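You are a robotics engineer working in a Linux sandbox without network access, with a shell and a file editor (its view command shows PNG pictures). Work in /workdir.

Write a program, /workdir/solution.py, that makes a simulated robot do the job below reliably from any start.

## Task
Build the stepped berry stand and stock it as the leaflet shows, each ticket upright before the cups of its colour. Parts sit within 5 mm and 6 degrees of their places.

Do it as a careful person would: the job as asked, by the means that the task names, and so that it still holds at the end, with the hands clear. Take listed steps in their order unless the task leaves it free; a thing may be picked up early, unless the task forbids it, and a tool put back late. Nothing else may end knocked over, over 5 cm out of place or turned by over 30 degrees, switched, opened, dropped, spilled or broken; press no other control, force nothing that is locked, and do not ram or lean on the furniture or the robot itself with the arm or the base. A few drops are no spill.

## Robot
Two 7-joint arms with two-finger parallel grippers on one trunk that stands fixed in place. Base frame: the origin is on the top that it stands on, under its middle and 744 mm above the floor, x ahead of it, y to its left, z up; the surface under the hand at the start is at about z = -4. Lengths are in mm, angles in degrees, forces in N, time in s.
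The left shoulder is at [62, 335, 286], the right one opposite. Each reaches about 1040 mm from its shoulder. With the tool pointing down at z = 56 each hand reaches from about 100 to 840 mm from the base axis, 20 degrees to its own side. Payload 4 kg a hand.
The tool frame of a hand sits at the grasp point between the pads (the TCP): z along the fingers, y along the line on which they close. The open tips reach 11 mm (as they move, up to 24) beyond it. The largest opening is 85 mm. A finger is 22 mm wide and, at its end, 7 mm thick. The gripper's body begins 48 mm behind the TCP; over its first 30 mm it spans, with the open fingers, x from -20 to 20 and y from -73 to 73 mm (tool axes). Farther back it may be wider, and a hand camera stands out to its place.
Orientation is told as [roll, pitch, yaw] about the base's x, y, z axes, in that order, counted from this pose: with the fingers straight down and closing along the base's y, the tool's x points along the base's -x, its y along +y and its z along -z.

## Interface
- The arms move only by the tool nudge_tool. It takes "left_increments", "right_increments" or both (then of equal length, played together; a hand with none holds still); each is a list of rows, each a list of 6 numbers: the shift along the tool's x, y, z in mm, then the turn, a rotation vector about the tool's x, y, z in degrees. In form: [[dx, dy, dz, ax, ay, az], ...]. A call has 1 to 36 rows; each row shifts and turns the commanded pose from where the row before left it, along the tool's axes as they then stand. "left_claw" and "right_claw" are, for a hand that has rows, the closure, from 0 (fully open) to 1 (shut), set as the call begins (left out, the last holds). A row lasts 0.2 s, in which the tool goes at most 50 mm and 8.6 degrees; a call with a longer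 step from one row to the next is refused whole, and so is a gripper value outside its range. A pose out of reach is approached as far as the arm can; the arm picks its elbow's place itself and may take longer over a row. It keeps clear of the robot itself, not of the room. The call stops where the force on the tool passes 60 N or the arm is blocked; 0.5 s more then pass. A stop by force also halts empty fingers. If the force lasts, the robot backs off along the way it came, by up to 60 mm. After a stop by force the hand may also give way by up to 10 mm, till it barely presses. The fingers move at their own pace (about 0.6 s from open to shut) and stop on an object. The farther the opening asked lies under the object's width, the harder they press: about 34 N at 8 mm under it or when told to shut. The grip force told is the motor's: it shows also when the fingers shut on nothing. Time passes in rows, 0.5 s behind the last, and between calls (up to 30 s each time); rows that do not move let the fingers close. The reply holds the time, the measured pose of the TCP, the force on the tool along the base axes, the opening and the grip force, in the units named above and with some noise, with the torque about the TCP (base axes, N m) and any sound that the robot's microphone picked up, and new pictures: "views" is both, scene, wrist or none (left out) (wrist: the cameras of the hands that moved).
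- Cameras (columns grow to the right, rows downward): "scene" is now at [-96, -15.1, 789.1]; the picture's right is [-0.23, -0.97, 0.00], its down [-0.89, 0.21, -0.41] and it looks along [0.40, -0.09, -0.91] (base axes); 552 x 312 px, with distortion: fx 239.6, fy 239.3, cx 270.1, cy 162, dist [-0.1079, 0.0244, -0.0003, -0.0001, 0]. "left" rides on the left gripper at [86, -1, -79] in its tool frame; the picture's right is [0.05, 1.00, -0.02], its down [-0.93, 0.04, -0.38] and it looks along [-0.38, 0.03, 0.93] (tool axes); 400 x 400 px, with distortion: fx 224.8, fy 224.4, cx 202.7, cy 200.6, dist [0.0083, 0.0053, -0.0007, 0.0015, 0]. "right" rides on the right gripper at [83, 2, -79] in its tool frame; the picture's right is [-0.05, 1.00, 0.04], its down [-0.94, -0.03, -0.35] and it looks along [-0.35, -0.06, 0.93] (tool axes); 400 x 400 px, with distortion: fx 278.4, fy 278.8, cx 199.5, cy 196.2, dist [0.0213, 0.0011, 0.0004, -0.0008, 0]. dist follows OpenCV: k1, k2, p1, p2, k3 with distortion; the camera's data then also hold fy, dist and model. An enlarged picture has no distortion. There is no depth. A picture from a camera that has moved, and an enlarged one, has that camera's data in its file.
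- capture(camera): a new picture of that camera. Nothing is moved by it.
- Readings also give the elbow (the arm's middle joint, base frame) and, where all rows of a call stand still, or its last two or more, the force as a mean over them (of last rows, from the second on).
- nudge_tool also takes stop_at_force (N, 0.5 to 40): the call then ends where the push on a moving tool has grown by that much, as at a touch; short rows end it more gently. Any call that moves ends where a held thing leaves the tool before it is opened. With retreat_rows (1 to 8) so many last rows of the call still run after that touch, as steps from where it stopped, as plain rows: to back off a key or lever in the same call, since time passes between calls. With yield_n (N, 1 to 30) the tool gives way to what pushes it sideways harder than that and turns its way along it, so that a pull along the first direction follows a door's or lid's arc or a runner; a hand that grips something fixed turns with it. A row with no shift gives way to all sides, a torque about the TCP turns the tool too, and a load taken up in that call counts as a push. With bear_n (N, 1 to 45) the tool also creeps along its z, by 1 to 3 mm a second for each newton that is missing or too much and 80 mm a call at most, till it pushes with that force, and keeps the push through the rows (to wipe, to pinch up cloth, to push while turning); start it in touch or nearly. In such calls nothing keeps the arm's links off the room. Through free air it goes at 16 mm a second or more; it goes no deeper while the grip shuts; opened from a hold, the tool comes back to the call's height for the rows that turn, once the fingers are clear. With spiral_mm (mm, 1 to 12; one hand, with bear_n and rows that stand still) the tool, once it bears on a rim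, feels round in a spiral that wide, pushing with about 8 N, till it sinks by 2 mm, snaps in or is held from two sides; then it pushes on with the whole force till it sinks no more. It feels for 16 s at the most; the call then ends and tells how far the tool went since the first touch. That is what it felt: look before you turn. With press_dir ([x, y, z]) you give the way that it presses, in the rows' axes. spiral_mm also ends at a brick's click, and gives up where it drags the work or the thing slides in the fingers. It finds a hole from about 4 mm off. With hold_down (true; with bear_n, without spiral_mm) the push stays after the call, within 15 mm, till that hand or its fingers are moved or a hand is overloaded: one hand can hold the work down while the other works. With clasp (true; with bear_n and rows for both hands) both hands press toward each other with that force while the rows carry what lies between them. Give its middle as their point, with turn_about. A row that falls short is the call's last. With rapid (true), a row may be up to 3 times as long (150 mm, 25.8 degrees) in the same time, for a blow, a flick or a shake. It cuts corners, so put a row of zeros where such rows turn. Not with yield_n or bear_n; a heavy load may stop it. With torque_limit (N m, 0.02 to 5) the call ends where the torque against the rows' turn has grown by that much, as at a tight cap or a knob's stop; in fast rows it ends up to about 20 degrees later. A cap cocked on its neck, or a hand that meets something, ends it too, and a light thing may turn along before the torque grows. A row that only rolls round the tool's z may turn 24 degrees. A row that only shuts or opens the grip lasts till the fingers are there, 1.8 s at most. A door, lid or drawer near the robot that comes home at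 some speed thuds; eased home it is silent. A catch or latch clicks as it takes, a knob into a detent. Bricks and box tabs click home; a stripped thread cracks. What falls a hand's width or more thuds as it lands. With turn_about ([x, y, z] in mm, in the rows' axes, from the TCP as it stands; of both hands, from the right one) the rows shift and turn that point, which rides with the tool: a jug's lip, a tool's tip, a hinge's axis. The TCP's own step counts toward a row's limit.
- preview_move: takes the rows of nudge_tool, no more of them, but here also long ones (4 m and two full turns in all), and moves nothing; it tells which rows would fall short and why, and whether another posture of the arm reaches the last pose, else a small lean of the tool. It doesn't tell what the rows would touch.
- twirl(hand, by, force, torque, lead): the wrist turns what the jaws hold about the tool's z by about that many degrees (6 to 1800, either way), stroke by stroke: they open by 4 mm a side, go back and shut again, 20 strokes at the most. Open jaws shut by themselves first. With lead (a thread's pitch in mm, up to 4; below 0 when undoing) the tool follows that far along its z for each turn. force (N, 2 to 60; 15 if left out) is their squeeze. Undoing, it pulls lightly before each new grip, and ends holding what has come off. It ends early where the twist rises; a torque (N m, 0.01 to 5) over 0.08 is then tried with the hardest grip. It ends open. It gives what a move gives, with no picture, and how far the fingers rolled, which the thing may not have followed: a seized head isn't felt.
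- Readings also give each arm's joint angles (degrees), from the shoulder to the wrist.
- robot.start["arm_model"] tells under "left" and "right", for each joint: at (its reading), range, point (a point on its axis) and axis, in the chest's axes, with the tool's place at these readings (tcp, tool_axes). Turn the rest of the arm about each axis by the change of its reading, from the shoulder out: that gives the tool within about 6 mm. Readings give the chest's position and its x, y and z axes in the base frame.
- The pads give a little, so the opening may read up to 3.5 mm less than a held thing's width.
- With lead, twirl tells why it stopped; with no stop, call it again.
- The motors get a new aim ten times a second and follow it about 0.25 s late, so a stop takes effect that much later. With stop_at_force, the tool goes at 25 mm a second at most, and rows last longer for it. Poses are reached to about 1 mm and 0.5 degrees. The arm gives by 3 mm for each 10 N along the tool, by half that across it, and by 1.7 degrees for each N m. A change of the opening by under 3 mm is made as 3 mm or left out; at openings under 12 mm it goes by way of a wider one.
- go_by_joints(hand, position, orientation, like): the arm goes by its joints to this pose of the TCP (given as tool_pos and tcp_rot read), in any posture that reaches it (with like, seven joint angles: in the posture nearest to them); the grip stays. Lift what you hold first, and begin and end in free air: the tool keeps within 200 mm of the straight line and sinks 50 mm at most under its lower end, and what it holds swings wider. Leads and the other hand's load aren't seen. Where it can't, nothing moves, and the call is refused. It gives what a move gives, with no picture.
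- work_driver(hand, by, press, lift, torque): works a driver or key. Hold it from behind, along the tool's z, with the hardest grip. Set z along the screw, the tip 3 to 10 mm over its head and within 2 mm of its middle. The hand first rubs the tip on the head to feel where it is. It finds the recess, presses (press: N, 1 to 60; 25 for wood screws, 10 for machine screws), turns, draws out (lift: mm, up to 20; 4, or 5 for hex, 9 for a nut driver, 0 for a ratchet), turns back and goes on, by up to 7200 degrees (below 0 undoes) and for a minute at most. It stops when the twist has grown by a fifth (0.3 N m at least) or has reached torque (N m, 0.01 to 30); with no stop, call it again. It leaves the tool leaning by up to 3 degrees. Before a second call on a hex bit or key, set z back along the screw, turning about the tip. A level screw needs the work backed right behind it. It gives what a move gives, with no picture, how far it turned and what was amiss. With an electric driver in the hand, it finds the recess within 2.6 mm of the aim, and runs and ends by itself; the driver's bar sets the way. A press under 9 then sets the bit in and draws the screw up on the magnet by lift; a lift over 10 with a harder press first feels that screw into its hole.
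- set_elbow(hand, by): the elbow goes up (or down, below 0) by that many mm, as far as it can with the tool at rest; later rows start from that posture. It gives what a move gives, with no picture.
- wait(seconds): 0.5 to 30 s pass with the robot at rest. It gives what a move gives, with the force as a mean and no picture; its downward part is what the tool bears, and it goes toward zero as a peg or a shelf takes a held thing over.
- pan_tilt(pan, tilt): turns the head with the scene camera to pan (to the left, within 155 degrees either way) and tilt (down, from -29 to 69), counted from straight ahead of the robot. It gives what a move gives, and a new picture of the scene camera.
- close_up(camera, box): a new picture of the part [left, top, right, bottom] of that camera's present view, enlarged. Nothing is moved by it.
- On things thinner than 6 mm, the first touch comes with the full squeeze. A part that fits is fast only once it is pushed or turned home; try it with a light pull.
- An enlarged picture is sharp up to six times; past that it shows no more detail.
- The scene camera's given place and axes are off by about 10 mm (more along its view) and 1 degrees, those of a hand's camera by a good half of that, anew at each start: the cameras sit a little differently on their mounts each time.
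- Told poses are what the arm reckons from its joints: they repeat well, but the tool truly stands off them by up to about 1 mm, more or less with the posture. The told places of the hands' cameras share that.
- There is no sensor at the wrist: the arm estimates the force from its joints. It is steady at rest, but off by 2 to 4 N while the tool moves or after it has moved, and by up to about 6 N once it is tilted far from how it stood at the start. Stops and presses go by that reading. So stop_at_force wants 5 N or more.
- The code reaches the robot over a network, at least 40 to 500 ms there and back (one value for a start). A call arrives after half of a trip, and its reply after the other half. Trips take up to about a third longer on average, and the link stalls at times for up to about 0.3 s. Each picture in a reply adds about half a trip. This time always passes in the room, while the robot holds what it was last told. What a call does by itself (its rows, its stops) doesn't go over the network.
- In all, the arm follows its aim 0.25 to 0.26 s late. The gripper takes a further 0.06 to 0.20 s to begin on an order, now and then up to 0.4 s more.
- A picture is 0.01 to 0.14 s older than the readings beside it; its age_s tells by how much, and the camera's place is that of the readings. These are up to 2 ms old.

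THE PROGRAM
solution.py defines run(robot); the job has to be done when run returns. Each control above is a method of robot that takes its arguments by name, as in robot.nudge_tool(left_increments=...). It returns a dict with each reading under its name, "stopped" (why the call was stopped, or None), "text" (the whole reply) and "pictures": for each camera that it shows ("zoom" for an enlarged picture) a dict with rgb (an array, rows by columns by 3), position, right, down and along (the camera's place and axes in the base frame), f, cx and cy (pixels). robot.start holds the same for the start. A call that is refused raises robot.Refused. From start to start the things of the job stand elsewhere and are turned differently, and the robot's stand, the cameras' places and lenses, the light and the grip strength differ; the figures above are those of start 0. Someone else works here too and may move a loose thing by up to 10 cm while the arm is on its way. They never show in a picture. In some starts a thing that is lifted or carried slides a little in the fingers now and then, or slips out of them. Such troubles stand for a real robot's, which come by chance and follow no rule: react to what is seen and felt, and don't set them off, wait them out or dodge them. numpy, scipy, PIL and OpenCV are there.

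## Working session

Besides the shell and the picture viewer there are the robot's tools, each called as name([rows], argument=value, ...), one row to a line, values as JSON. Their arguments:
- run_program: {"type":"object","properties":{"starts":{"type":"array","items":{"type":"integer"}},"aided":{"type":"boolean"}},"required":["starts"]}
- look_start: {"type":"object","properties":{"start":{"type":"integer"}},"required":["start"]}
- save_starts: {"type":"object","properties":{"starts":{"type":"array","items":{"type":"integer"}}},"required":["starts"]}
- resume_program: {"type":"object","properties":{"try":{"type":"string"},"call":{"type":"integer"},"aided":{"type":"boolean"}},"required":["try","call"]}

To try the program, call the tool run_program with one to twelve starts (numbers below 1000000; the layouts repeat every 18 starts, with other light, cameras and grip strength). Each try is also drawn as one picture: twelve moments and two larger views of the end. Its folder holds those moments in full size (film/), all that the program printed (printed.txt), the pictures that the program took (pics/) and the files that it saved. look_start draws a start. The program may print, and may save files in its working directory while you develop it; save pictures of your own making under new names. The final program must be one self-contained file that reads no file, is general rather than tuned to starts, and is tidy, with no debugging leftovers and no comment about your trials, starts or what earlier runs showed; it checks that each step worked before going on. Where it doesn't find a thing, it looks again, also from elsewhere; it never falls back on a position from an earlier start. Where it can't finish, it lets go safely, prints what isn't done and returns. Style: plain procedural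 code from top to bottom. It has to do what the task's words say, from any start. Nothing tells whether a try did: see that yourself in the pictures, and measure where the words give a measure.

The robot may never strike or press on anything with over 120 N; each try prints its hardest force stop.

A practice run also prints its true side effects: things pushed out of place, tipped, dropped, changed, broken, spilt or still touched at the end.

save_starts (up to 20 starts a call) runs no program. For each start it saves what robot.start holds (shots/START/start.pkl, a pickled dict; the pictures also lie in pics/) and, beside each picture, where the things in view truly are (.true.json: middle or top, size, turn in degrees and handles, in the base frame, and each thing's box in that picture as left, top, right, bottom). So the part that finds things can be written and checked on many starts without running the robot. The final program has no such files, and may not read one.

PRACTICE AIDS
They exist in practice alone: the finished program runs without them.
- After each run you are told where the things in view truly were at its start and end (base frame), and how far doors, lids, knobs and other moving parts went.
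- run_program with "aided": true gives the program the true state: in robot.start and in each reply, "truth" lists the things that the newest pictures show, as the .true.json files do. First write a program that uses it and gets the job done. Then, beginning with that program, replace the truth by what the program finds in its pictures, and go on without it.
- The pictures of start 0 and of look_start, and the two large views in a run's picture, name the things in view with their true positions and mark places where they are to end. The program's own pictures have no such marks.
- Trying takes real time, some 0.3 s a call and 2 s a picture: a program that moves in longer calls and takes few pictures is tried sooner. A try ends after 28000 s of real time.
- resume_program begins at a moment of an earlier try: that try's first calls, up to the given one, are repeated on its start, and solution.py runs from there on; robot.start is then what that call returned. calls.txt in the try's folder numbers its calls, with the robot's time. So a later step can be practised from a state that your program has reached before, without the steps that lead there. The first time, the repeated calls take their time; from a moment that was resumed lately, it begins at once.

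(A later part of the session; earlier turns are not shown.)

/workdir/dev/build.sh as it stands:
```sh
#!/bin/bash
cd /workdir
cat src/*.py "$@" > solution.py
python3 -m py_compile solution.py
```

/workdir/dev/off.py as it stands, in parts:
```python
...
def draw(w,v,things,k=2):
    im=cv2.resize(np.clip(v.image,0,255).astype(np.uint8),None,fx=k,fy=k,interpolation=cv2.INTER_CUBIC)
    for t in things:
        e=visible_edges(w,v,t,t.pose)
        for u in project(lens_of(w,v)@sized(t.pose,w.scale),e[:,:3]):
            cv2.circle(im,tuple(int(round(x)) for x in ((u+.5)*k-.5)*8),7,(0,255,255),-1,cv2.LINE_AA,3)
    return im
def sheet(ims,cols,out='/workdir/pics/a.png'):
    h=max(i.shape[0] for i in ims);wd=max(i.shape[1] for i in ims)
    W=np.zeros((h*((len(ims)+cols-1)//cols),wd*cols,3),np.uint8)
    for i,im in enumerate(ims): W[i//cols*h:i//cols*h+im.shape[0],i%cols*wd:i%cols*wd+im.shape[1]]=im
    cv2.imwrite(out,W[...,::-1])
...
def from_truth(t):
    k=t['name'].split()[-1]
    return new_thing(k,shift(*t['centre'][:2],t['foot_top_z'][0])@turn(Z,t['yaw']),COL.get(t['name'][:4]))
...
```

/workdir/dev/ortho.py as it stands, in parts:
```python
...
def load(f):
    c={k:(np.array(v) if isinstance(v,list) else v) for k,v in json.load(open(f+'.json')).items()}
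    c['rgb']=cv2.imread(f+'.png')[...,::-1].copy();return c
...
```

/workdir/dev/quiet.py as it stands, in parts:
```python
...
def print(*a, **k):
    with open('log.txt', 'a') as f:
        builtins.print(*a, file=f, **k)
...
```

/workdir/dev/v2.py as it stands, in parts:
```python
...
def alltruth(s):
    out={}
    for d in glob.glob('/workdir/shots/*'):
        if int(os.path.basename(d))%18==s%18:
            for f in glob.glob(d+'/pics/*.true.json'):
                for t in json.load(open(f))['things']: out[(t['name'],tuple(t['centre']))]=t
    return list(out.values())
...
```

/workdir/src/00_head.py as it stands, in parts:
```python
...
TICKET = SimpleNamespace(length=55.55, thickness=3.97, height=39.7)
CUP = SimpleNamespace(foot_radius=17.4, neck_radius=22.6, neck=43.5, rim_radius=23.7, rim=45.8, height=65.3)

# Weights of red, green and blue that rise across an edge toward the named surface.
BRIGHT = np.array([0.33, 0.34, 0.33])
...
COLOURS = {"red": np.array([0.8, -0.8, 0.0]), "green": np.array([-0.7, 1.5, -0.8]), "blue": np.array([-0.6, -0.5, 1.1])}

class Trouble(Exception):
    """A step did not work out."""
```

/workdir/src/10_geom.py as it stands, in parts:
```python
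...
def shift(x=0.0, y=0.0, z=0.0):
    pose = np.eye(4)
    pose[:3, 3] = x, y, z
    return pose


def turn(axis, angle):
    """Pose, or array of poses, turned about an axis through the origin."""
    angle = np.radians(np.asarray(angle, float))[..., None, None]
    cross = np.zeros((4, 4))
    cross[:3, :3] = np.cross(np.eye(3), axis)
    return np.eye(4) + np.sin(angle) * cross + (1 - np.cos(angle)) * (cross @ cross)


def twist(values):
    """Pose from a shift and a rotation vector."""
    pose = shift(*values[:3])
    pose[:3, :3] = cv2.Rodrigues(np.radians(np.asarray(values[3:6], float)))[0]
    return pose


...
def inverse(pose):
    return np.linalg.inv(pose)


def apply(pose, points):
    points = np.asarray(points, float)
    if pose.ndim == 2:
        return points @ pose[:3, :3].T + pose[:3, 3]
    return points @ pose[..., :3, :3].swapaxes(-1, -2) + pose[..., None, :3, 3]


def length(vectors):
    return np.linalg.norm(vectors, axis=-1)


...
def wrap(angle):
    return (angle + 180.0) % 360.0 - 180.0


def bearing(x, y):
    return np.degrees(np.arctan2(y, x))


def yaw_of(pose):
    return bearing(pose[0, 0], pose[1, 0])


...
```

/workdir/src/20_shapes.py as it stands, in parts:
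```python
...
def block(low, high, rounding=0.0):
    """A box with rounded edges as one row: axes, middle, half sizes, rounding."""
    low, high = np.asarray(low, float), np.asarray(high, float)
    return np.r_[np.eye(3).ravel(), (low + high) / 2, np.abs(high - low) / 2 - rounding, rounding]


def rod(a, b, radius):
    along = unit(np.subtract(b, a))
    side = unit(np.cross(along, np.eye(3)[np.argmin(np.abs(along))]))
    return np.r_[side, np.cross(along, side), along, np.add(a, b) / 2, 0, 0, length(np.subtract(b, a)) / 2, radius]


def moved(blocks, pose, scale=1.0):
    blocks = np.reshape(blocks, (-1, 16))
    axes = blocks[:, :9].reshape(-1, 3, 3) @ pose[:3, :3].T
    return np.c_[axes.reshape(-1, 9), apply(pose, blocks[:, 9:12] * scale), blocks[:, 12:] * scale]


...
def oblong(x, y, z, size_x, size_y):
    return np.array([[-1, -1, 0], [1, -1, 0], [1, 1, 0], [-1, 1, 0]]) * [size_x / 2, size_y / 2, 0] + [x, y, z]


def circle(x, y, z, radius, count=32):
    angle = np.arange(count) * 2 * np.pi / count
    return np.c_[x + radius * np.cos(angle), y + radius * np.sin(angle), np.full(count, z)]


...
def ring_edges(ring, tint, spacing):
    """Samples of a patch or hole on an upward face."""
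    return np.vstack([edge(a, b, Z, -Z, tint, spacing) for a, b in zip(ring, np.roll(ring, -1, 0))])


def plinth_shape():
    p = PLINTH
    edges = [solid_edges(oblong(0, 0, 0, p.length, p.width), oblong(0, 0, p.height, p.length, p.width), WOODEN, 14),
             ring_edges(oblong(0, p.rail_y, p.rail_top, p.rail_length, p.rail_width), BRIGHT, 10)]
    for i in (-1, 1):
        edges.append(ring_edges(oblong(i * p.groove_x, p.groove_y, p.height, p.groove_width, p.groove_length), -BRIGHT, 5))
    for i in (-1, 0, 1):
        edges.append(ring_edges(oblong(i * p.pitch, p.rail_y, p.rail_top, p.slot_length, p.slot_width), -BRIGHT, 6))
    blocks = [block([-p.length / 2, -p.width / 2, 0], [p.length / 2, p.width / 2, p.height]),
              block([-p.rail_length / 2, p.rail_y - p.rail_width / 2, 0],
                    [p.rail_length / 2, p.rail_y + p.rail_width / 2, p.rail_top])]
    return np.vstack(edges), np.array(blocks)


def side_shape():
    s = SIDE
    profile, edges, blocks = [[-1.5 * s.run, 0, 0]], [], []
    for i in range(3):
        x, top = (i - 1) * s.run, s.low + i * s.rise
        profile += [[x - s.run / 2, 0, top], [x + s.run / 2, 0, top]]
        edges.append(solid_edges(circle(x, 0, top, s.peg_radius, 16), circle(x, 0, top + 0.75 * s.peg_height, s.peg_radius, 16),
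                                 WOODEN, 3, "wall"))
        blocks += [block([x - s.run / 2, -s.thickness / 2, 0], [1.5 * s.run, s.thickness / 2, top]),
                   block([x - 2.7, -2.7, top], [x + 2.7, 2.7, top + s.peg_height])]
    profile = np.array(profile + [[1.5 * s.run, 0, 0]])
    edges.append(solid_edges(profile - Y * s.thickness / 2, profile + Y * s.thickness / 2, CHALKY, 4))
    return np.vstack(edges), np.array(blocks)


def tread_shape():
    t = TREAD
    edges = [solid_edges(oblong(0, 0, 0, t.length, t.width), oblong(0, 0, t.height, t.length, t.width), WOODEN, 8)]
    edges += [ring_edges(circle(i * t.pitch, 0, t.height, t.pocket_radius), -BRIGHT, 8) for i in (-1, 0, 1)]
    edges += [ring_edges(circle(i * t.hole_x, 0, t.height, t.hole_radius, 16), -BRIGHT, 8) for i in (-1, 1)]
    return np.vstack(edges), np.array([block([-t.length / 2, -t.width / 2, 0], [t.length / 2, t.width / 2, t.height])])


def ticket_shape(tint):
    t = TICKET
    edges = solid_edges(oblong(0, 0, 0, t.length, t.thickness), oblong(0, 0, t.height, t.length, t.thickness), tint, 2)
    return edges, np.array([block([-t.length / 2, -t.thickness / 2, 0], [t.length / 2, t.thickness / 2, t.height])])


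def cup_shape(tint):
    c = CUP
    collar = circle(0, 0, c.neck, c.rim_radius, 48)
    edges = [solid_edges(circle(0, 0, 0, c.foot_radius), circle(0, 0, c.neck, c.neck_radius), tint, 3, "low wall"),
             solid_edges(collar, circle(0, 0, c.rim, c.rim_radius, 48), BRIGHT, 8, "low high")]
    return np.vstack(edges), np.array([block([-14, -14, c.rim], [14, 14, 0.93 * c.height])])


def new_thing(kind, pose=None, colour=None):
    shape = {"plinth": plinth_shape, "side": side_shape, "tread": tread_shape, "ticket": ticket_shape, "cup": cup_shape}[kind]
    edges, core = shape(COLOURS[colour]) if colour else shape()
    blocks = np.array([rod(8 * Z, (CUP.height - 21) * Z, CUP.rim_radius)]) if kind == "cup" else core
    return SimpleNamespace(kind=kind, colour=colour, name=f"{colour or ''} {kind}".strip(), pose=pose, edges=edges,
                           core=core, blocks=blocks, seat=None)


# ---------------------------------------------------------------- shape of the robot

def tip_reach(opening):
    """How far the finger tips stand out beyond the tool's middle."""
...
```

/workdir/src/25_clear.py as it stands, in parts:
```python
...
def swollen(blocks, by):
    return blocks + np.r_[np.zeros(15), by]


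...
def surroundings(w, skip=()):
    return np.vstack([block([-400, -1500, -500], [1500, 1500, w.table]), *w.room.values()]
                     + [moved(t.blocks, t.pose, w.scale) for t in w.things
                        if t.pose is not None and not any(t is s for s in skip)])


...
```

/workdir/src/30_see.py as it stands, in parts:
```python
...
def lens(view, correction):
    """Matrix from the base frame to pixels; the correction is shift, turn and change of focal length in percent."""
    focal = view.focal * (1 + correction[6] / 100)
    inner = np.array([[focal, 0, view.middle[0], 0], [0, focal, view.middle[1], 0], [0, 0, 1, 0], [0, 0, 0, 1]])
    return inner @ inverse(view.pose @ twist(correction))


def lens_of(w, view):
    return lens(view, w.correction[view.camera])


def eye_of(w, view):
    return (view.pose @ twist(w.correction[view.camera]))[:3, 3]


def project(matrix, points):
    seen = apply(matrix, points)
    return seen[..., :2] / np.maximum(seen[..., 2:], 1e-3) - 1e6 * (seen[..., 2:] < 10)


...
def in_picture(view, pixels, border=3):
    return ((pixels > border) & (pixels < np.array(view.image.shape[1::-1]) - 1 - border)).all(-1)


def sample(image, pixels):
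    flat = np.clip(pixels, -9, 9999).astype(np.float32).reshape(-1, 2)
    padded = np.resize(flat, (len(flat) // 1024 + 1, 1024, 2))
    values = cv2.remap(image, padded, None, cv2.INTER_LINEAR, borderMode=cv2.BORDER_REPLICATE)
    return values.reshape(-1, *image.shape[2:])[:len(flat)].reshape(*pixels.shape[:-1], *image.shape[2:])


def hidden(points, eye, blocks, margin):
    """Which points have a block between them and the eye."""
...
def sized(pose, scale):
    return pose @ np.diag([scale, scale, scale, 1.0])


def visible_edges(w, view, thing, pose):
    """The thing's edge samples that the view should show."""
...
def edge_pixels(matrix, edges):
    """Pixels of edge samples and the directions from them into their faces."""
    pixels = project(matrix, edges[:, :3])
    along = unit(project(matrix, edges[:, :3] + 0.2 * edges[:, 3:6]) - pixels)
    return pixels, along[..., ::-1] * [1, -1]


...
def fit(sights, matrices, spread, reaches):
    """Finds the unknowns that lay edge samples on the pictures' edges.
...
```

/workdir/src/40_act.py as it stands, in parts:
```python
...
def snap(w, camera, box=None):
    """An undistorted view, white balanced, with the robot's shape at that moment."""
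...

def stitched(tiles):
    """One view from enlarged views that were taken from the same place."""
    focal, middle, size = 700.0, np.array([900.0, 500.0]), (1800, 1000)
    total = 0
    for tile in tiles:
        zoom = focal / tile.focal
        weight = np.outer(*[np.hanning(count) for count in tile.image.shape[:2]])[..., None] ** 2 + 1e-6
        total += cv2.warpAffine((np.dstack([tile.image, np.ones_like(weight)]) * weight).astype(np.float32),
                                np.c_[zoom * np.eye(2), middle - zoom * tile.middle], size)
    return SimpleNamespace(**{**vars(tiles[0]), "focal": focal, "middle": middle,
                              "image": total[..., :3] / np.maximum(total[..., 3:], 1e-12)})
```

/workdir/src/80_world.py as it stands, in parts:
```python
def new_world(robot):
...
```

View /workdir/pics/a.png

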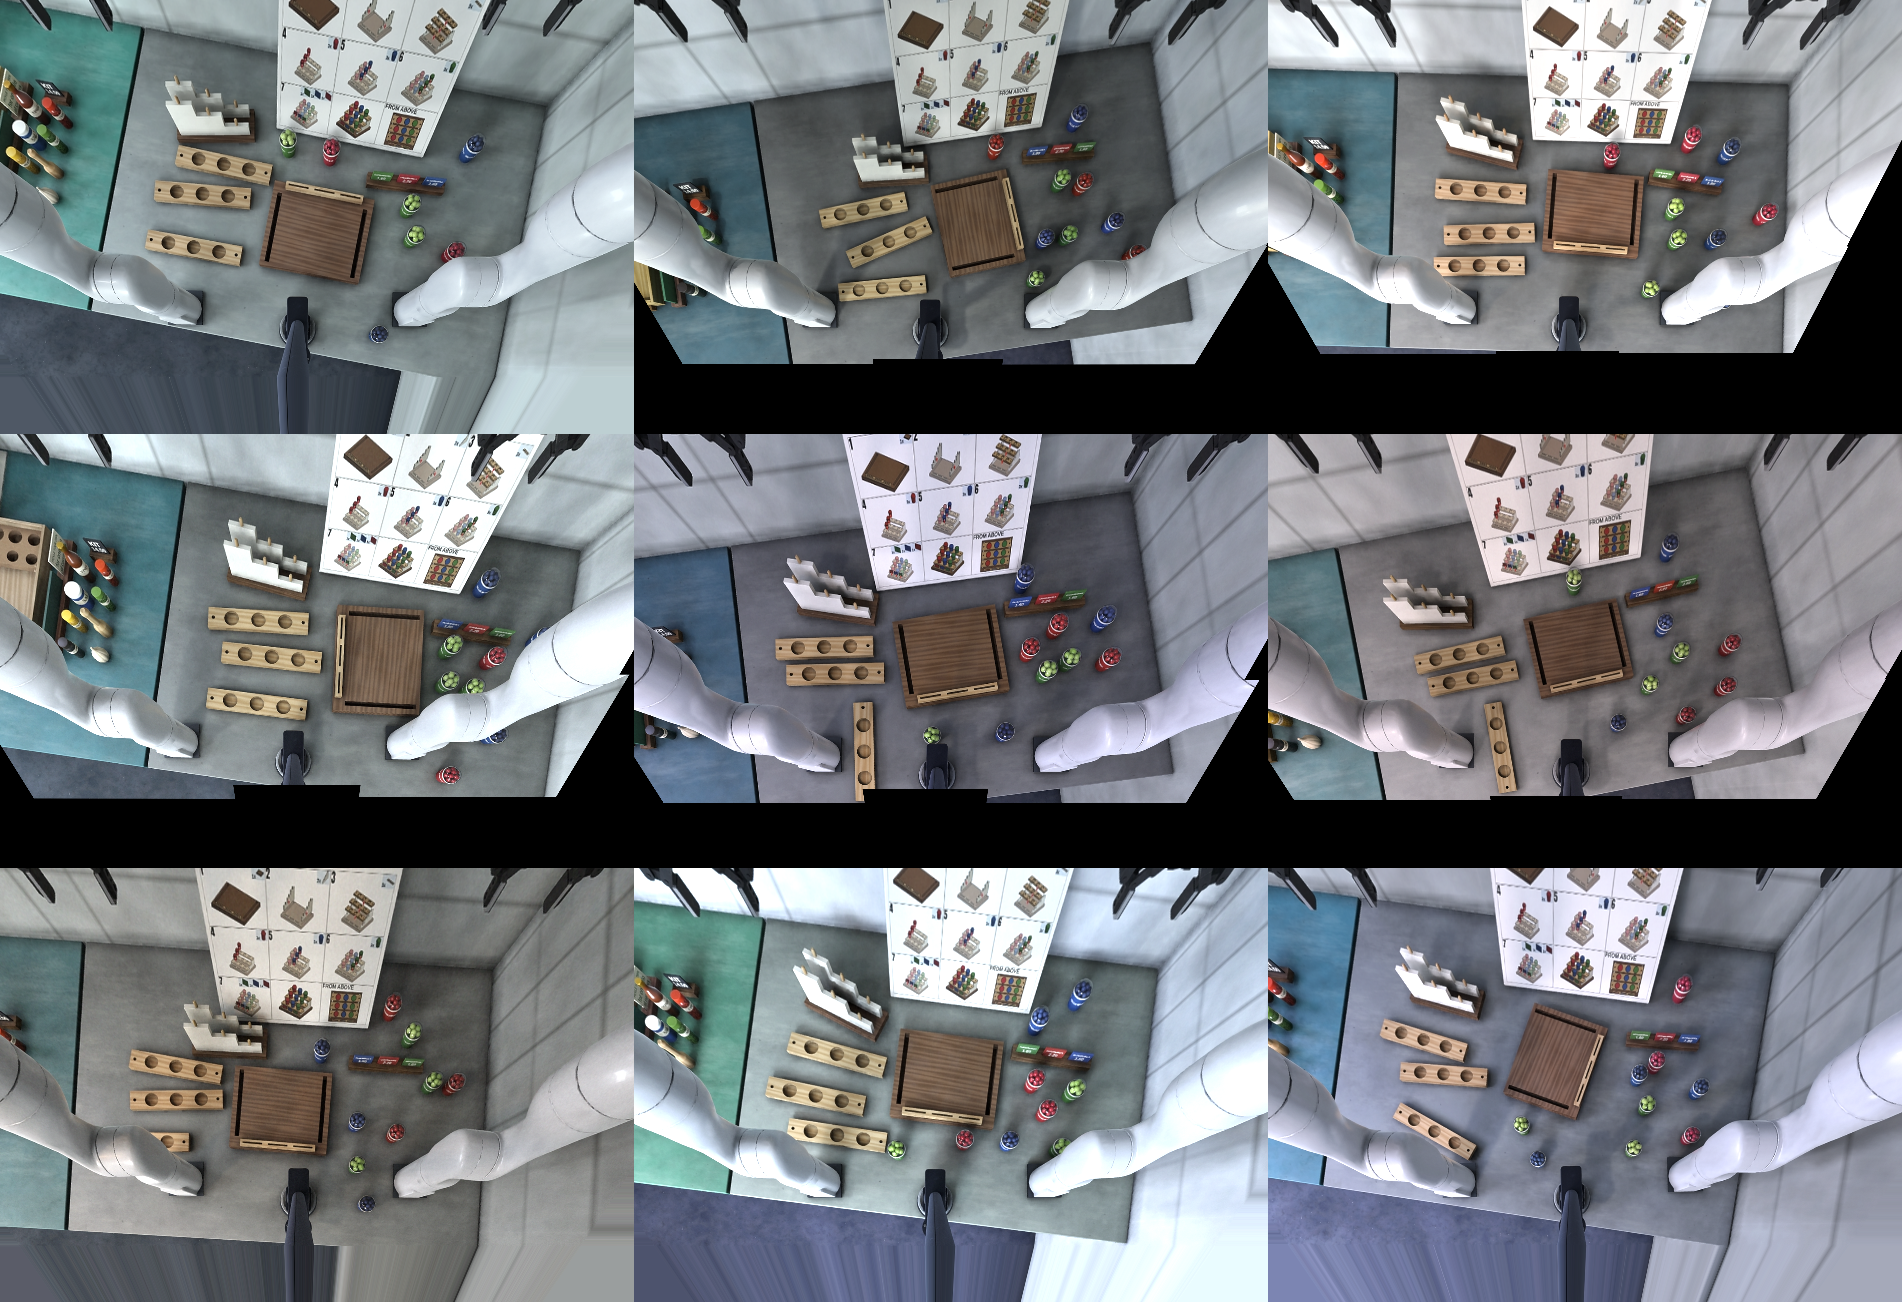

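```bash
cd /workdir && python3 - <<'E'
p='/workdir/src/40_act.py';s=open(p).read()
s=s[:s.index('def stitched')]
s+='''def stitched(tiles):
    """One view from enlarged views that were taken from the same place."""
    focal = tiles[0].focal
    middle = np.max([tile.middle * focal / tile.focal for tile in tiles], 0)
    size = middle + np.max([(tile.image.shape[1::-1] - tile.middle) * focal / tile.focal for tile in tiles], 0)
    total = 0
    for tile in tiles:
        zoom = focal / tile.focal
        weight = np.outer(*[np.hanning(count) for count in tile.image.shape[:2]])[..., None] ** 2 + 1e-6
        total += cv2.warpAffine((np.dstack([tile.image, np.ones_like(weight)]) * weight).astype(np.float32),
                                np.c_[zoom * np.eye(2), middle - zoom * tile.middle], tuple(size.astype(int)))
    return SimpleNamespace(**{**vars(tiles[0]), "middle": middle, "image": total[..., :3] / np.maximum(total[..., 3:], 1e-12)})


def panorama(w):
    size = np.array(w.robot.start["pictures"]["scene"]["rgb"].shape[1::-1])
    corners = [np.array([x, y]) for y in (0, 0.32, 0.64) for x in (0, 0.32, 0.64)]
    return stitched([snap(w, "scene", np.r_[corner * size, (corner + 0.36) * size]) for corner in corners])


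'''
open(p,'w').write(s)

p='/workdir/src/20_shapes.py';s=open(p).read()
s=s.replace('''                    [p.rail_length / 2, p.rail_y + p.rail_width / 2, p.rail_top])]
    return np.vstack(edges), np.array(blocks)
''','''                    [p.rail_length / 2, p.rail_y + p.rail_width / 2, p.rail_top])]
    return np.vstack(edges), np.array(blocks), np.vstack([circle(0, 0, p.height, 100, 8), oblong(0, 0, p.height, 200, 200)])
''')
s=s.replace('''CHALKY, 4))
    return np.vstack(edges), np.array(blocks)
''','''CHALKY, 4))
    spots = [[(i - 1) * s.run + x, 0, s.low + i * s.rise - z] for i in range(3) for x in (-22, 22) for z in (2, 20)]
    return np.vstack(edges), np.array(blocks), np.array(spots)
''')
s=s.replace('''    return np.vstack(edges), np.array([block([-t.length / 2, -t.width / 2, 0], [t.length / 2, t.width / 2, t.height])])
''','''    blocks = [block([-t.length / 2, -t.width / 2, 0], [t.length / 2, t.width / 2, t.height])]
    return np.vstack(edges), np.array(blocks), np.vstack([oblong(0, 0, t.height, x, 34) for x in (74, 200, 254)])
''')
s=s.replace('''    return edges, np.array([block([-t.length / 2, -t.thickness / 2, 0], [t.length / 2, t.thickness / 2, t.height])])
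''','''    blocks = [block([-t.length / 2, -t.thickness / 2, 0], [t.length / 2, t.thickness / 2, t.height])]
    return edges, np.array(blocks), np.array([[x, 0, z] for x in (-22, -18, 18, 22) for z in (18, 36)])
''')
s=s.replace('''    return np.vstack(edges), np.array([block([-14, -14, c.rim], [14, 14, 0.93 * c.height])])
''','''    spots = np.vstack([circle(0, 0, 50, 11, 6), circle(0, 0, 8, 9, 4)])
    return np.vstack(edges), np.array([block([-14, -14, c.rim], [14, 14, 0.93 * c.height])]), spots


def leaflet_shape():
    size = LEAFLET.width, LEAFLET.height
    blocks = [block([-size[0] / 2, 0, -6], [size[0] / 2, size[1], 0])]
    return ring_edges(oblong(0, size[1] / 2, 0, *size), BRIGHT, 12), np.array(blocks), oblong(0, size[1] / 2, 0, *np.subtract(size, 50))
''')
a=s.index('def new_thing');b=s.index('# ---------------------------------------------------------------- shape of the robot')
s=s[:a]+'''def new_thing(kind, pose=None, colour=None):
    """A thing has edges to fit, spots that show its paint, a core that hides its own edges and blocks to keep clear of."""
    shape, paint = {"plinth": (plinth_shape, "wood"), "side": (side_shape, "white"), "tread": (tread_shape, "wood"),
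                    "ticket": (ticket_shape, colour), "cup": (cup_shape, colour), "leaflet": (leaflet_shape, "white")}[kind]
    edges, core, spots = shape(COLOURS[colour]) if colour else shape()
    blocks = np.array([rod(8 * Z, (CUP.height - 21) * Z, CUP.rim_radius)]) if kind == "cup" else core
    return SimpleNamespace(kind=kind, colour=colour, name=f"{colour or ''} {kind}".strip(), pose=pose, edges=edges,
                           spots=spots, paint=paint, core=core, blocks=blocks, seat=None)


'''+s[b:]
open(p,'w').write(s)
p='/workdir/src/00_head.py';s=open(p).read()
s=s.replace('''height=65.3)
''','''height=65.3)
LEAFLET = SimpleNamespace(width=445, height=365, slope=65)
''')
s=s.replace('''

class Trouble''','''# Hue, its leeway and the least saturation of a paint, in the plane of log(red / green) and log(green / blue).
PAINTS = {"wood": (46, 34, 0.12), "red": (-6, 24, 0.35), "green": (118, 34, 0.18), "blue": (-110, 32, 0.15)}


class Trouble''')
open(p,'w').write(s)
E
cat > src/50_find.py <<'E'
# ---------------------------------------------------------------- finding things

def paint_share(colours, paint, grey):
    """Share of each row of colours that shows the paint; grey is the table's brightness."""
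    red, green, blue = np.moveaxis(np.log(np.maximum(colours, 0) + 4), -1, 0)
    hue, saturation = bearing(red - green, green - blue), np.hypot(red - green, green - blue)
    if paint == "white":
        return ((saturation < 0.16) & (colours.mean(-1) > 1.15 * grey)).mean(-1)
    middle, leeway, least = PAINTS[paint]
    return ((np.abs(wrap(hue - middle)) < leeway) & (saturation > least)).mean(-1)


def grid(low, high, step, level):
    return np.stack(np.meshgrid(np.arange(low[0], high[0], step), np.arange(low[1], high[1], step), level), -1).reshape(-1, 3)


def open_to(w, view, points):
    """Which points are in the picture and not behind the robot."""
    return in_picture(view, project(lens_of(w, view), points)) & ~hidden(points, eye_of(w, view), view.robot, 0)


def table_colour(w, view):
    """The commonest nearly neutral colour at the table's level."""
    points = grid([0, -500], [700, 500], 8, w.table)
    colours = sample(cv2.blur(view.image, (5, 5)), project(lens_of(w, view), points[open_to(w, view, points)]))
    logs = np.log(np.vstack([colours, np.full(3, np.median(view.image))]) + 4)
    cast = np.zeros(2)
    for share in (60, 50, 40):
        away = length(np.diff(logs) - cast)
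        common = np.median(logs[away <= np.percentile(away, share)], 0)
        cast = np.diff(common)
    return np.exp(common) - 4


def balanced(w, view):
    """Sets the camera's white balance from this view."""
    table = table_colour(w, view)
    w.balance[view.camera] = w.balance[view.camera] * table.mean() / table
    view.image = (view.image * table.mean() / table).astype(np.float32)
    return view


def search(w, view, thing, places, turns, step, count):
    """The poses, made of a place and a turn, in which the thing's paint and outline match the view best."""
    matrix, eye, grey = lens_of(w, view), eye_of(w, view), table_colour(w, view).mean()
    reach = 0.5 * step * view.focal / max(1.2 * eye[2], 150) + 0.5
    soft = cv2.GaussianBlur(view.image, (0, 0), 0.6 * reach)
    edges = thing.edges[np.random.default_rng(0).permutation(len(thing.edges))[:240]]
    found = []
    for turned in turns:
        placed = sized(turned, w.scale)
        spots, near = apply(placed, thing.spots), places
        for some, least in ((spots[::4], 0.3), (spots, 0.55)):
            share = paint_share(sample(soft, project(matrix, near[:, None] + some)), thing.paint, grey)
            near, share = near[share > least], share[share > least]
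        points = apply(placed, edges[:, :3])
        along, inner, outer = (edges[:, i:i + 3] @ turned[:3, :3].T for i in (3, 6, 9))
        which, edge_of = np.nonzero(((eye - near) @ inner.T > (points * inner).sum(1))
                                    & ((eye - near) @ outer.T <= (points * outer).sum(1)))
        pixels, inward = edge_pixels(matrix, np.c_[near[which] + points[edge_of], along[edge_of]])
        inside, outside = sample(soft, pixels + reach * inward), sample(soft, pixels - reach * inward)
        rise = ((inside - outside) * edges[edge_of, 12:]).sum(1) / ((inside + outside).mean(1) / 2 + 15)
        score = np.bincount(which, np.tanh(rise / 0.12), len(near)) / (np.bincount(which, minlength=len(near)) + 1) + 0.2 * share
        found += [(score[i], shift(*near[i]) @ turned) for i in np.argsort(-score)[:40 * count]]
    best = []
    for _, pose in sorted(found, key=lambda pair: -pair[0]):
        if all(length(pose[:3, 3] - other[:3, 3]) > 4 * step for other in best):
            best.append(pose)
            if len(best) == count:
                break
    return best


def refine(w, views, thing, pose, spread, reaches):
    """The thing's pose fitted to the views, and the share of its outline that they show.

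    The spread holds the leeway along and about the base's axes.
    """
    support = 0.0
    for stage in (reaches[:-1], reaches[-2:]):
        sights = [(view, visible_edges(w, view, thing, pose)) for view in views]
        sights = [(view, edges) for view, edges in sights if len(edges) > 11]
        if not sights:
            return pose, 0.0
        middle = shift(*apply(sized(pose, w.scale), thing.spots.mean(0)))
        before = [lens_of(w, view) @ middle for view, _ in sights]
        after = inverse(middle) @ pose
        values, _, shares = fit(sights, lambda v: before @ (twist(v) @ sized(after, w.scale)), spread, stage)
        pose, support = middle @ twist(values) @ after, np.average(shares, weights=[len(edges) for _, edges in sights])
    return pose, support


E
dev/build.sh; cat > dev/v4.py <<'E'
import sys,time;sys.path.insert(0,'/workdir/dev')
from off import *
from v2 import alltruth
ims=[]
for s in range(18,27):
    st,D,rd=pickle.load(open(f'/workdir/runs/008_start{s}/data.pkl','rb'))
    w=new_world(SimpleNamespace(start=st));v=balanced(w,stitched(D['tiles']))
    T=alltruth(s);tp=[t for t in T if 'plinth' in t['name']][0];w.table=tp['foot_top_z'][0]
    t0=time.time()
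    L=new_thing('leaflet')
    c=search(w,v,L,grid([400,-400],[800,400],10,w.table),turn(Z,np.arange(-116,-63,2))@turn(X,LEAFLET.slope),14,2)
    pose=c[0]
    e=visible_edges(w,v,L,pose);M=lens_of(w,v)
    f=lambda x:shift(*pose[:3,3])@twist([x[0],x[1],0,0,0,x[2]])@shift(*-pose[:3,3])@pose@turn(X,x[3])@np.diag([1+x[4],1+x[5],1,1])
    x,sd,sup=fit([(v,e)],lambda x:[M@f(x)],[20,20,4,8,.1,.1],[20,14,8,4,2,2])
    print(s,round(time.time()-t0,1),f(x)[:3,3],round(yaw_of(f(x)),1),'slope',round(65+x[3],1),'W H',(1+x[4:])*[445,365],sup,round(tp['size'][0]/288,3))
    g=np.stack(np.meshgrid(np.arange(-230,230,1.),np.arange(375,-10,-1.),0),-1)[:,:,0]
    ims.append(np.clip(sample(v.image,project(M@f(x),g)),0,255).astype(np.uint8))
sheet(ims,3)
E
python3 dev/v4.py
```

```text
18 0.8 [ 572.22 -147.17   -4.  ] -101.4 slope 60.1 W H [446.78 380.72] [0.95] 1.024
19 0.9 [747.69 268.29  -9.  ] -90.1 slope 65.3 W H [441.59 373.55] [0.33] 0.951
20 0.6 [ 657.77 -107.97  -10.  ] -91.8 slope 59.6 W H [444.09 365.  ] [0.55] 1.01
21 0.5 [ 575.52 -137.76   -5.  ] -99.3 slope 64.8 W H [450.83 364.18] [0.55] 1.076
22 1.2 [562.15 -41.38  -9.  ] -82.2 slope 58.3 W H [435.18 367.77] [0.89] 1.052
23 1.2 [583.06   8.07   0.  ] -78.9 slope 59.6 W H [454.47 377.72] [0.9] 0.941
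24 0.9 [531.66  15.41  -3.  ] -93.7 slope 59.8 W H [435.46 372.14] [0.85] 0.983
25 1.1 [594.22 -76.59 -10.  ] -97.4 slope 59.2 W H [420.97 357.6 ] [0.94] 1.083
26 1.1 [620.1  -22.74  -2.  ] -97.2 slope 61.6 W H [433.99 374.38] [0.9] 0.931
```

View /workdir/pics/a.png

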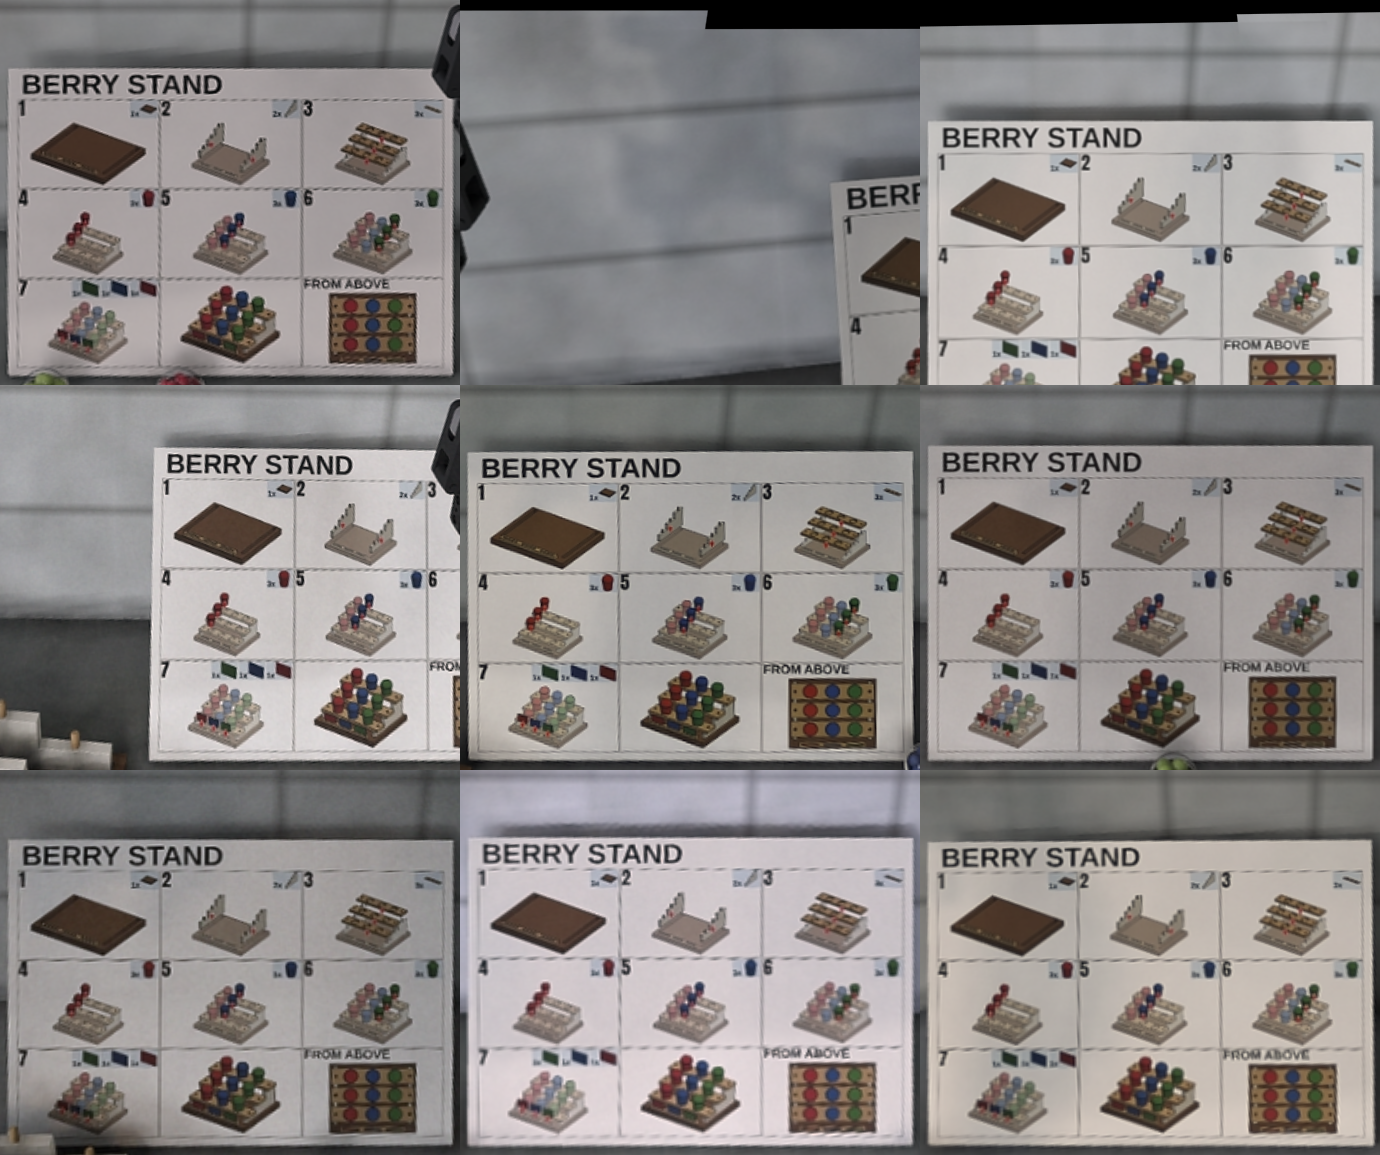

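```bash
cd /workdir && sed -i 's/width=445, height=365, slope=65/width=438, height=310, slope=60/' src/00_head.py && cat >> src/50_find.py <<'E'
def painted(w, view, thing, pose):
    """Share of the thing's spots that show its paint."""
    spots = apply(sized(pose, w.scale), thing.spots)
    spots = spots[open_to(w, view, spots)]
    if len(spots) < 3:
        return 0.0
    colours = sample(cv2.blur(view.image, (3, 3)), project(lens_of(w, view), spots))
    return paint_share(colours, thing.paint, table_colour(w, view).mean())


def matches(w, view, thing, places, turns, step, count, rise=2.0):
    """Fitted poses of the thing with the trust that they deserve, best first."""
    found = []
    for pose in search(w, view, thing, places, turns, step, count):
        reach = max(4, round(step * view.focal / length(eye_of(w, view) - pose[:3, 3])))
        pose, support = refine(w, [view], thing, pose, [step, step, rise, 0.2, 0.2, 5], [reach, reach, 3, 2, 2])
        found.append((support * min(1.0, painted(w, view, thing, pose) / 0.7), pose))
    return sorted(found, key=lambda pair: -pair[0])


def find_and_size(w, view, thing, low, high, turns):
    """Pose and scale of a large thing whose size is known only roughly."""
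    places = grid(low, high, 10, w.table + np.array([-40, 0, 40]))
    found = matches(w, view, thing, places, turns, 13, 4, rise=30)
    if not found or found[0][0] < 0.6:
        raise Trouble(f"the {thing.name} was not found")
    pose, eye = found[0][1], eye_of(w, view)
    factor = (eye[2] - w.table) / (eye[2] - pose[2, 3])
    return shift(*(factor - 1) * (pose[:3, 3] - eye)) @ pose, factor * w.scale


def table_edge(w, view, frame, outward, across, sense):
    """How far along the frame's x the table ends: where the brightness steps up (sense 1) or down (-1) along a line."""
    points = apply(frame, np.stack(np.meshgrid(outward, across, 0), -1).reshape(-1, 3))
    level = np.log(sample(view.image, project(lens_of(w, view), points)).mean(1) + 8)
    clear = open_to(w, view, points) & ~hidden(points + 9 * Z, eye_of(w, view), surroundings(w), 6) & (level > 2.2)
    level, clear = level.reshape(len(across), -1), clear.reshape(len(across), -1)
    clear = clear[:, 6:] & clear[:, :-6]
    steps = np.tanh(sense * (level[:, 6:] - level[:, :-6]) / 0.25) * clear
    return outward[3 + np.argmax(steps.sum(0) / (clear.sum(0) + 0.3 * len(across)))]


def find_room(w, view):
    """Finds the leaflet, the walls behind it and on the right, and the next table on the left."""
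    plain = SimpleNamespace(**{**vars(w), "scale": 1.0, "room": {}})
    leaflet = new_thing("leaflet")
    pose, size = find_and_size(plain, view, leaflet, [380, -450], [800, 450], turn(Z, np.arange(-118, -61, 2)) @ turn(X, LEAFLET.slope))
    frame = shift(*pose[:3, 3]) @ turn(Z, yaw_of(pose) + 90)
    plain.room["leaflet"] = moved(leaflet.blocks, pose, size)
    back = table_edge(plain, view, frame, np.arange(110, 400, 3), np.arange(-500, 600, 10), 1)
    right = table_edge(plain, view, frame @ turn(Z, -90), np.arange(240, 900, 3), np.arange(-500, back, 8), 1)
    left = table_edge(plain, view, frame @ turn(Z, 90), np.arange(240, 1100, 3), np.arange(-back, 500, 8), -1)
    w.room.update(leaflet=swollen(plain.room["leaflet"], 6), walls=moved(
        [block([back - 15, -1500, 0], [back + 300, 1500, 1500]), block([-1500, -right - 300, 0], [back, 15 - right, 1500]),
         block([-900, left + 50, 0], [back, left + 900, 230])], frame))
    w.leaflet = sized(pose, size)
    w.places = apply(frame, grid([-700, 10 - right], [back, left], 5, 0))
    w.places = w.places[~hidden(w.places, w.places.mean(0) + 1e6 * Z, plain.room["leaflet"], 0)]


def upright_turns(thing):
    return turn(Z, {"side": np.arange(0, 360, 4), "tread": np.arange(0, 180, 3), "ticket": np.arange(0, 180, 8),
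                    "plinth": np.arange(0, 360, 3), "cup": [0]}[thing.kind])


E
dev/build.sh; cat > dev/v4.py <<'E'
import sys,time;sys.path.insert(0,'/workdir/dev')
from off import *
from v2 import alltruth
for s in range(18,27):
    st,D,rd=pickle.load(open(f'/workdir/runs/008_start{s}/data.pkl','rb'))
    w=new_world(SimpleNamespace(start=st));v=balanced(w,stitched(D['tiles']))
    T=alltruth(s);tp=[t for t in T if 'plinth' in t['name']][0]
    t0=time.time()
    P=new_thing('plinth')
    P.pose,w.scale=find_and_size(w,v,P,[120,-450],[600,450],upright_turns(P));w.things.append(P)
    t1=time.time()
    print(s,'plinth',P.pose[:2,3]-tp['centre'][:2],round(wrap(yaw_of(P.pose)-tp['yaw']),1),round(w.scale*288/tp['size'][0],3),round(t1-t0,1))
    P.pose=from_truth(tp).pose;w.scale=tp['size'][0]/288;w.table=P.pose[2,3]
    for r in ([20,14,8,4],[3,2,2]):
        c=w.correction['scene'];e=visible_edges(w,v,P,P.pose)
        w.correction['scene']=c+fit([(v,e)],lambda x:[lens(v,c+x)@sized(P.pose,w.scale)],[6,6,9,.6,.6,.6,.3],r)[0]
    t1=time.time();find_room(w,v)
    L=w.leaflet;k=length(L[:3,0]);F=shift(*L[:3,3])@turn(Z,yaw_of(L)+90);q=apply(inverse(F),w.places)
    print('  leaflet',L[:2,3],round(yaw_of(F),1),round(k,3),q.min(0)[:2],q.max(0)[:2],round(time.time()-t1,1))
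    for kind,col,n in [('tread',None,3),('side',None,2)]+[(k,c,n) for k,n in(('cup',3),('ticket',1)) for c in COLOURS]:
        t1=time.time();th=new_thing(kind,None,col)
        pl=w.places[~hidden(w.places+Z,1e6*Z,surroundings(w)[-2:],0)]+Z*(4 if kind in('side','ticket') else 0)
        m=matches(w,v,th,pl,upright_turns(th),5,n+2)
        tt=np.array([from_truth(t).pose[:2,3] for t in T if from_truth(t).name==th.name]+[[9e3,0]])
        print('  ',th.name,round(time.time()-t1,1),' '.join(f'{a:.2f}/{length(tt-p[:2,3]).min():.0f}' for a,p in m),end=';')
    print()
E
python3 dev/v4.py
```

```text
Traceback (most recent call last):
  File "/workdir/dev/v4.py", line 10, in <module>
    P.pose,w.scale=find_and_size(w,v,P,[120,-450],[600,450],upright_turns(P));w.things.append(P)
                   ~~~~~~~~~~~~~^^^^^^^^^^^^^^^^^^^^^^^^^^^^^^^^^^^^^^^^^^^^^
  File "/workdir/solution.py", line 872, in find_and_size
    raise Trouble(f"the {thing.name} was not found")
solution.Trouble: the plinth was not found
```

```bash
cd /workdir && cat > dev/v5.py <<'E'
import sys,time;sys.path.insert(0,'/workdir/dev')
from off import *
from v2 import alltruth
ims=[]
for s in range(18,22):
    st,D,rd=pickle.load(open(f'/workdir/runs/008_start{s}/data.pkl','rb'))
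    w=new_world(SimpleNamespace(start=st));v=balanced(w,stitched(D['tiles']))
    T=alltruth(s);tp=[t for t in T if 'plinth' in t['name']][0];print(tp['centre'],tp['yaw'])
    P=new_thing('plinth');t0=time.time()
    pl=grid([120,-450],[600,450],10,w.table+np.array([-40,0,40]))
    for p in search(w,v,P,pl,upright_turns(P),13,4): print(' s',p[:3,3],yaw_of(p))
    print(time.time()-t0)
    m=matches(w,v,P,pl,upright_turns(P),13,4,30)
    for a,p in m: print(' m',a,p[:3,3],yaw_of(p),painted(w,v,P,p))
    P.pose=m[0][1];u=project(lens_of(w,v),P.pose[:3,3]).astype(int)*2
    ims.append(draw(w,v,[P])[u[1]-300:u[1]+300,u[0]-340:u[0]+340])
sheet(ims,2)
E
python3 dev/v5.py
```

```text
[284.0, -54.0, 13.0] 79.0
 s [300. -50.  -4.] 78.0
 s [260. -40.  36.] -102.00000000000003
 s [360. -60.  -4.] -102.00000000000003
 s [310. -90. -44.] 75.0
9.663939476013184
 m 0.1374321880650995 [357.54 -59.21 -16.03] -101.31625444038099 0.4
 m 0.0 [297.26 -44.98  -0.28] 78.92625886328332 0.0
 m 0.0 [260. -40.  36.] -102.00000000000003 0.0
 m 0.0 [309.77 -94.69 -33.75] 79.13924533492543 0.0
[323.0, -140.0, 7.0] 13.0
 s [ 340. -130.  -44.] 12.0
 s [ 310. -110.   36.] 12.0
 s [ 290. -140.   -4.] -78.0
 s [330. -70. -44.] -168.0
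6.989934206008911
 m 1.0 [ 349.22 -136.2   -56.95] 12.39828925505651 1.0
 m 0.7130434782608696 [330.46 -69.86 -50.37] -167.62606014809415 0.75
 m 0.0 [ 310.79 -104.96   33.15] 12.386473586095656 0.0
 m 0.0 [ 290.33 -138.23   -5.75] -77.3935179786431 0.0
[351.0, -73.0, 7.0] -94.0
 s [350. -70.  -4.] -93.00000000000004
 s [310. -80.  36.] 87.0
 s [420. -80. -44.] 84.0
 s [310. -70. -44.] -96.0
8.084045171737671
 m 1.0 [363.32 -73.59 -26.29] -94.51533952575403 1.0
 m 0.5952380952380952 [307.09 -69.14 -25.98] -94.50291598849164 0.75
 m 0.5558739255014327 [413.69 -77.55 -26.29] 85.50573060783125 0.75
 m 0.5131578947368421 [313.8  -76.78  33.86] 85.55052717904304 1.0
[305.0, -252.0, 14.0] 178.0
 s [ 290. -220.   36.] 177.0
 s [ 330. -260.  -44.] 87.0
 s [ 290. -280.   36.] 180.0
 s [340. 100.  -4.] -9.000000000000014
10.915771007537842
 m 0.3984375 [341.8  102.84 -11.47] -5.608644733248804 1.0
 m 0.22388059701492538 [ 332.31 -259.19  -39.17] 86.18791028781301 1.0
 m 0.0 [ 291.34 -213.24   38.32] 176.3262822936127 0.0
 m 0.0 [ 288.28 -278.06   36.73] 176.27239360974824 0.0
```

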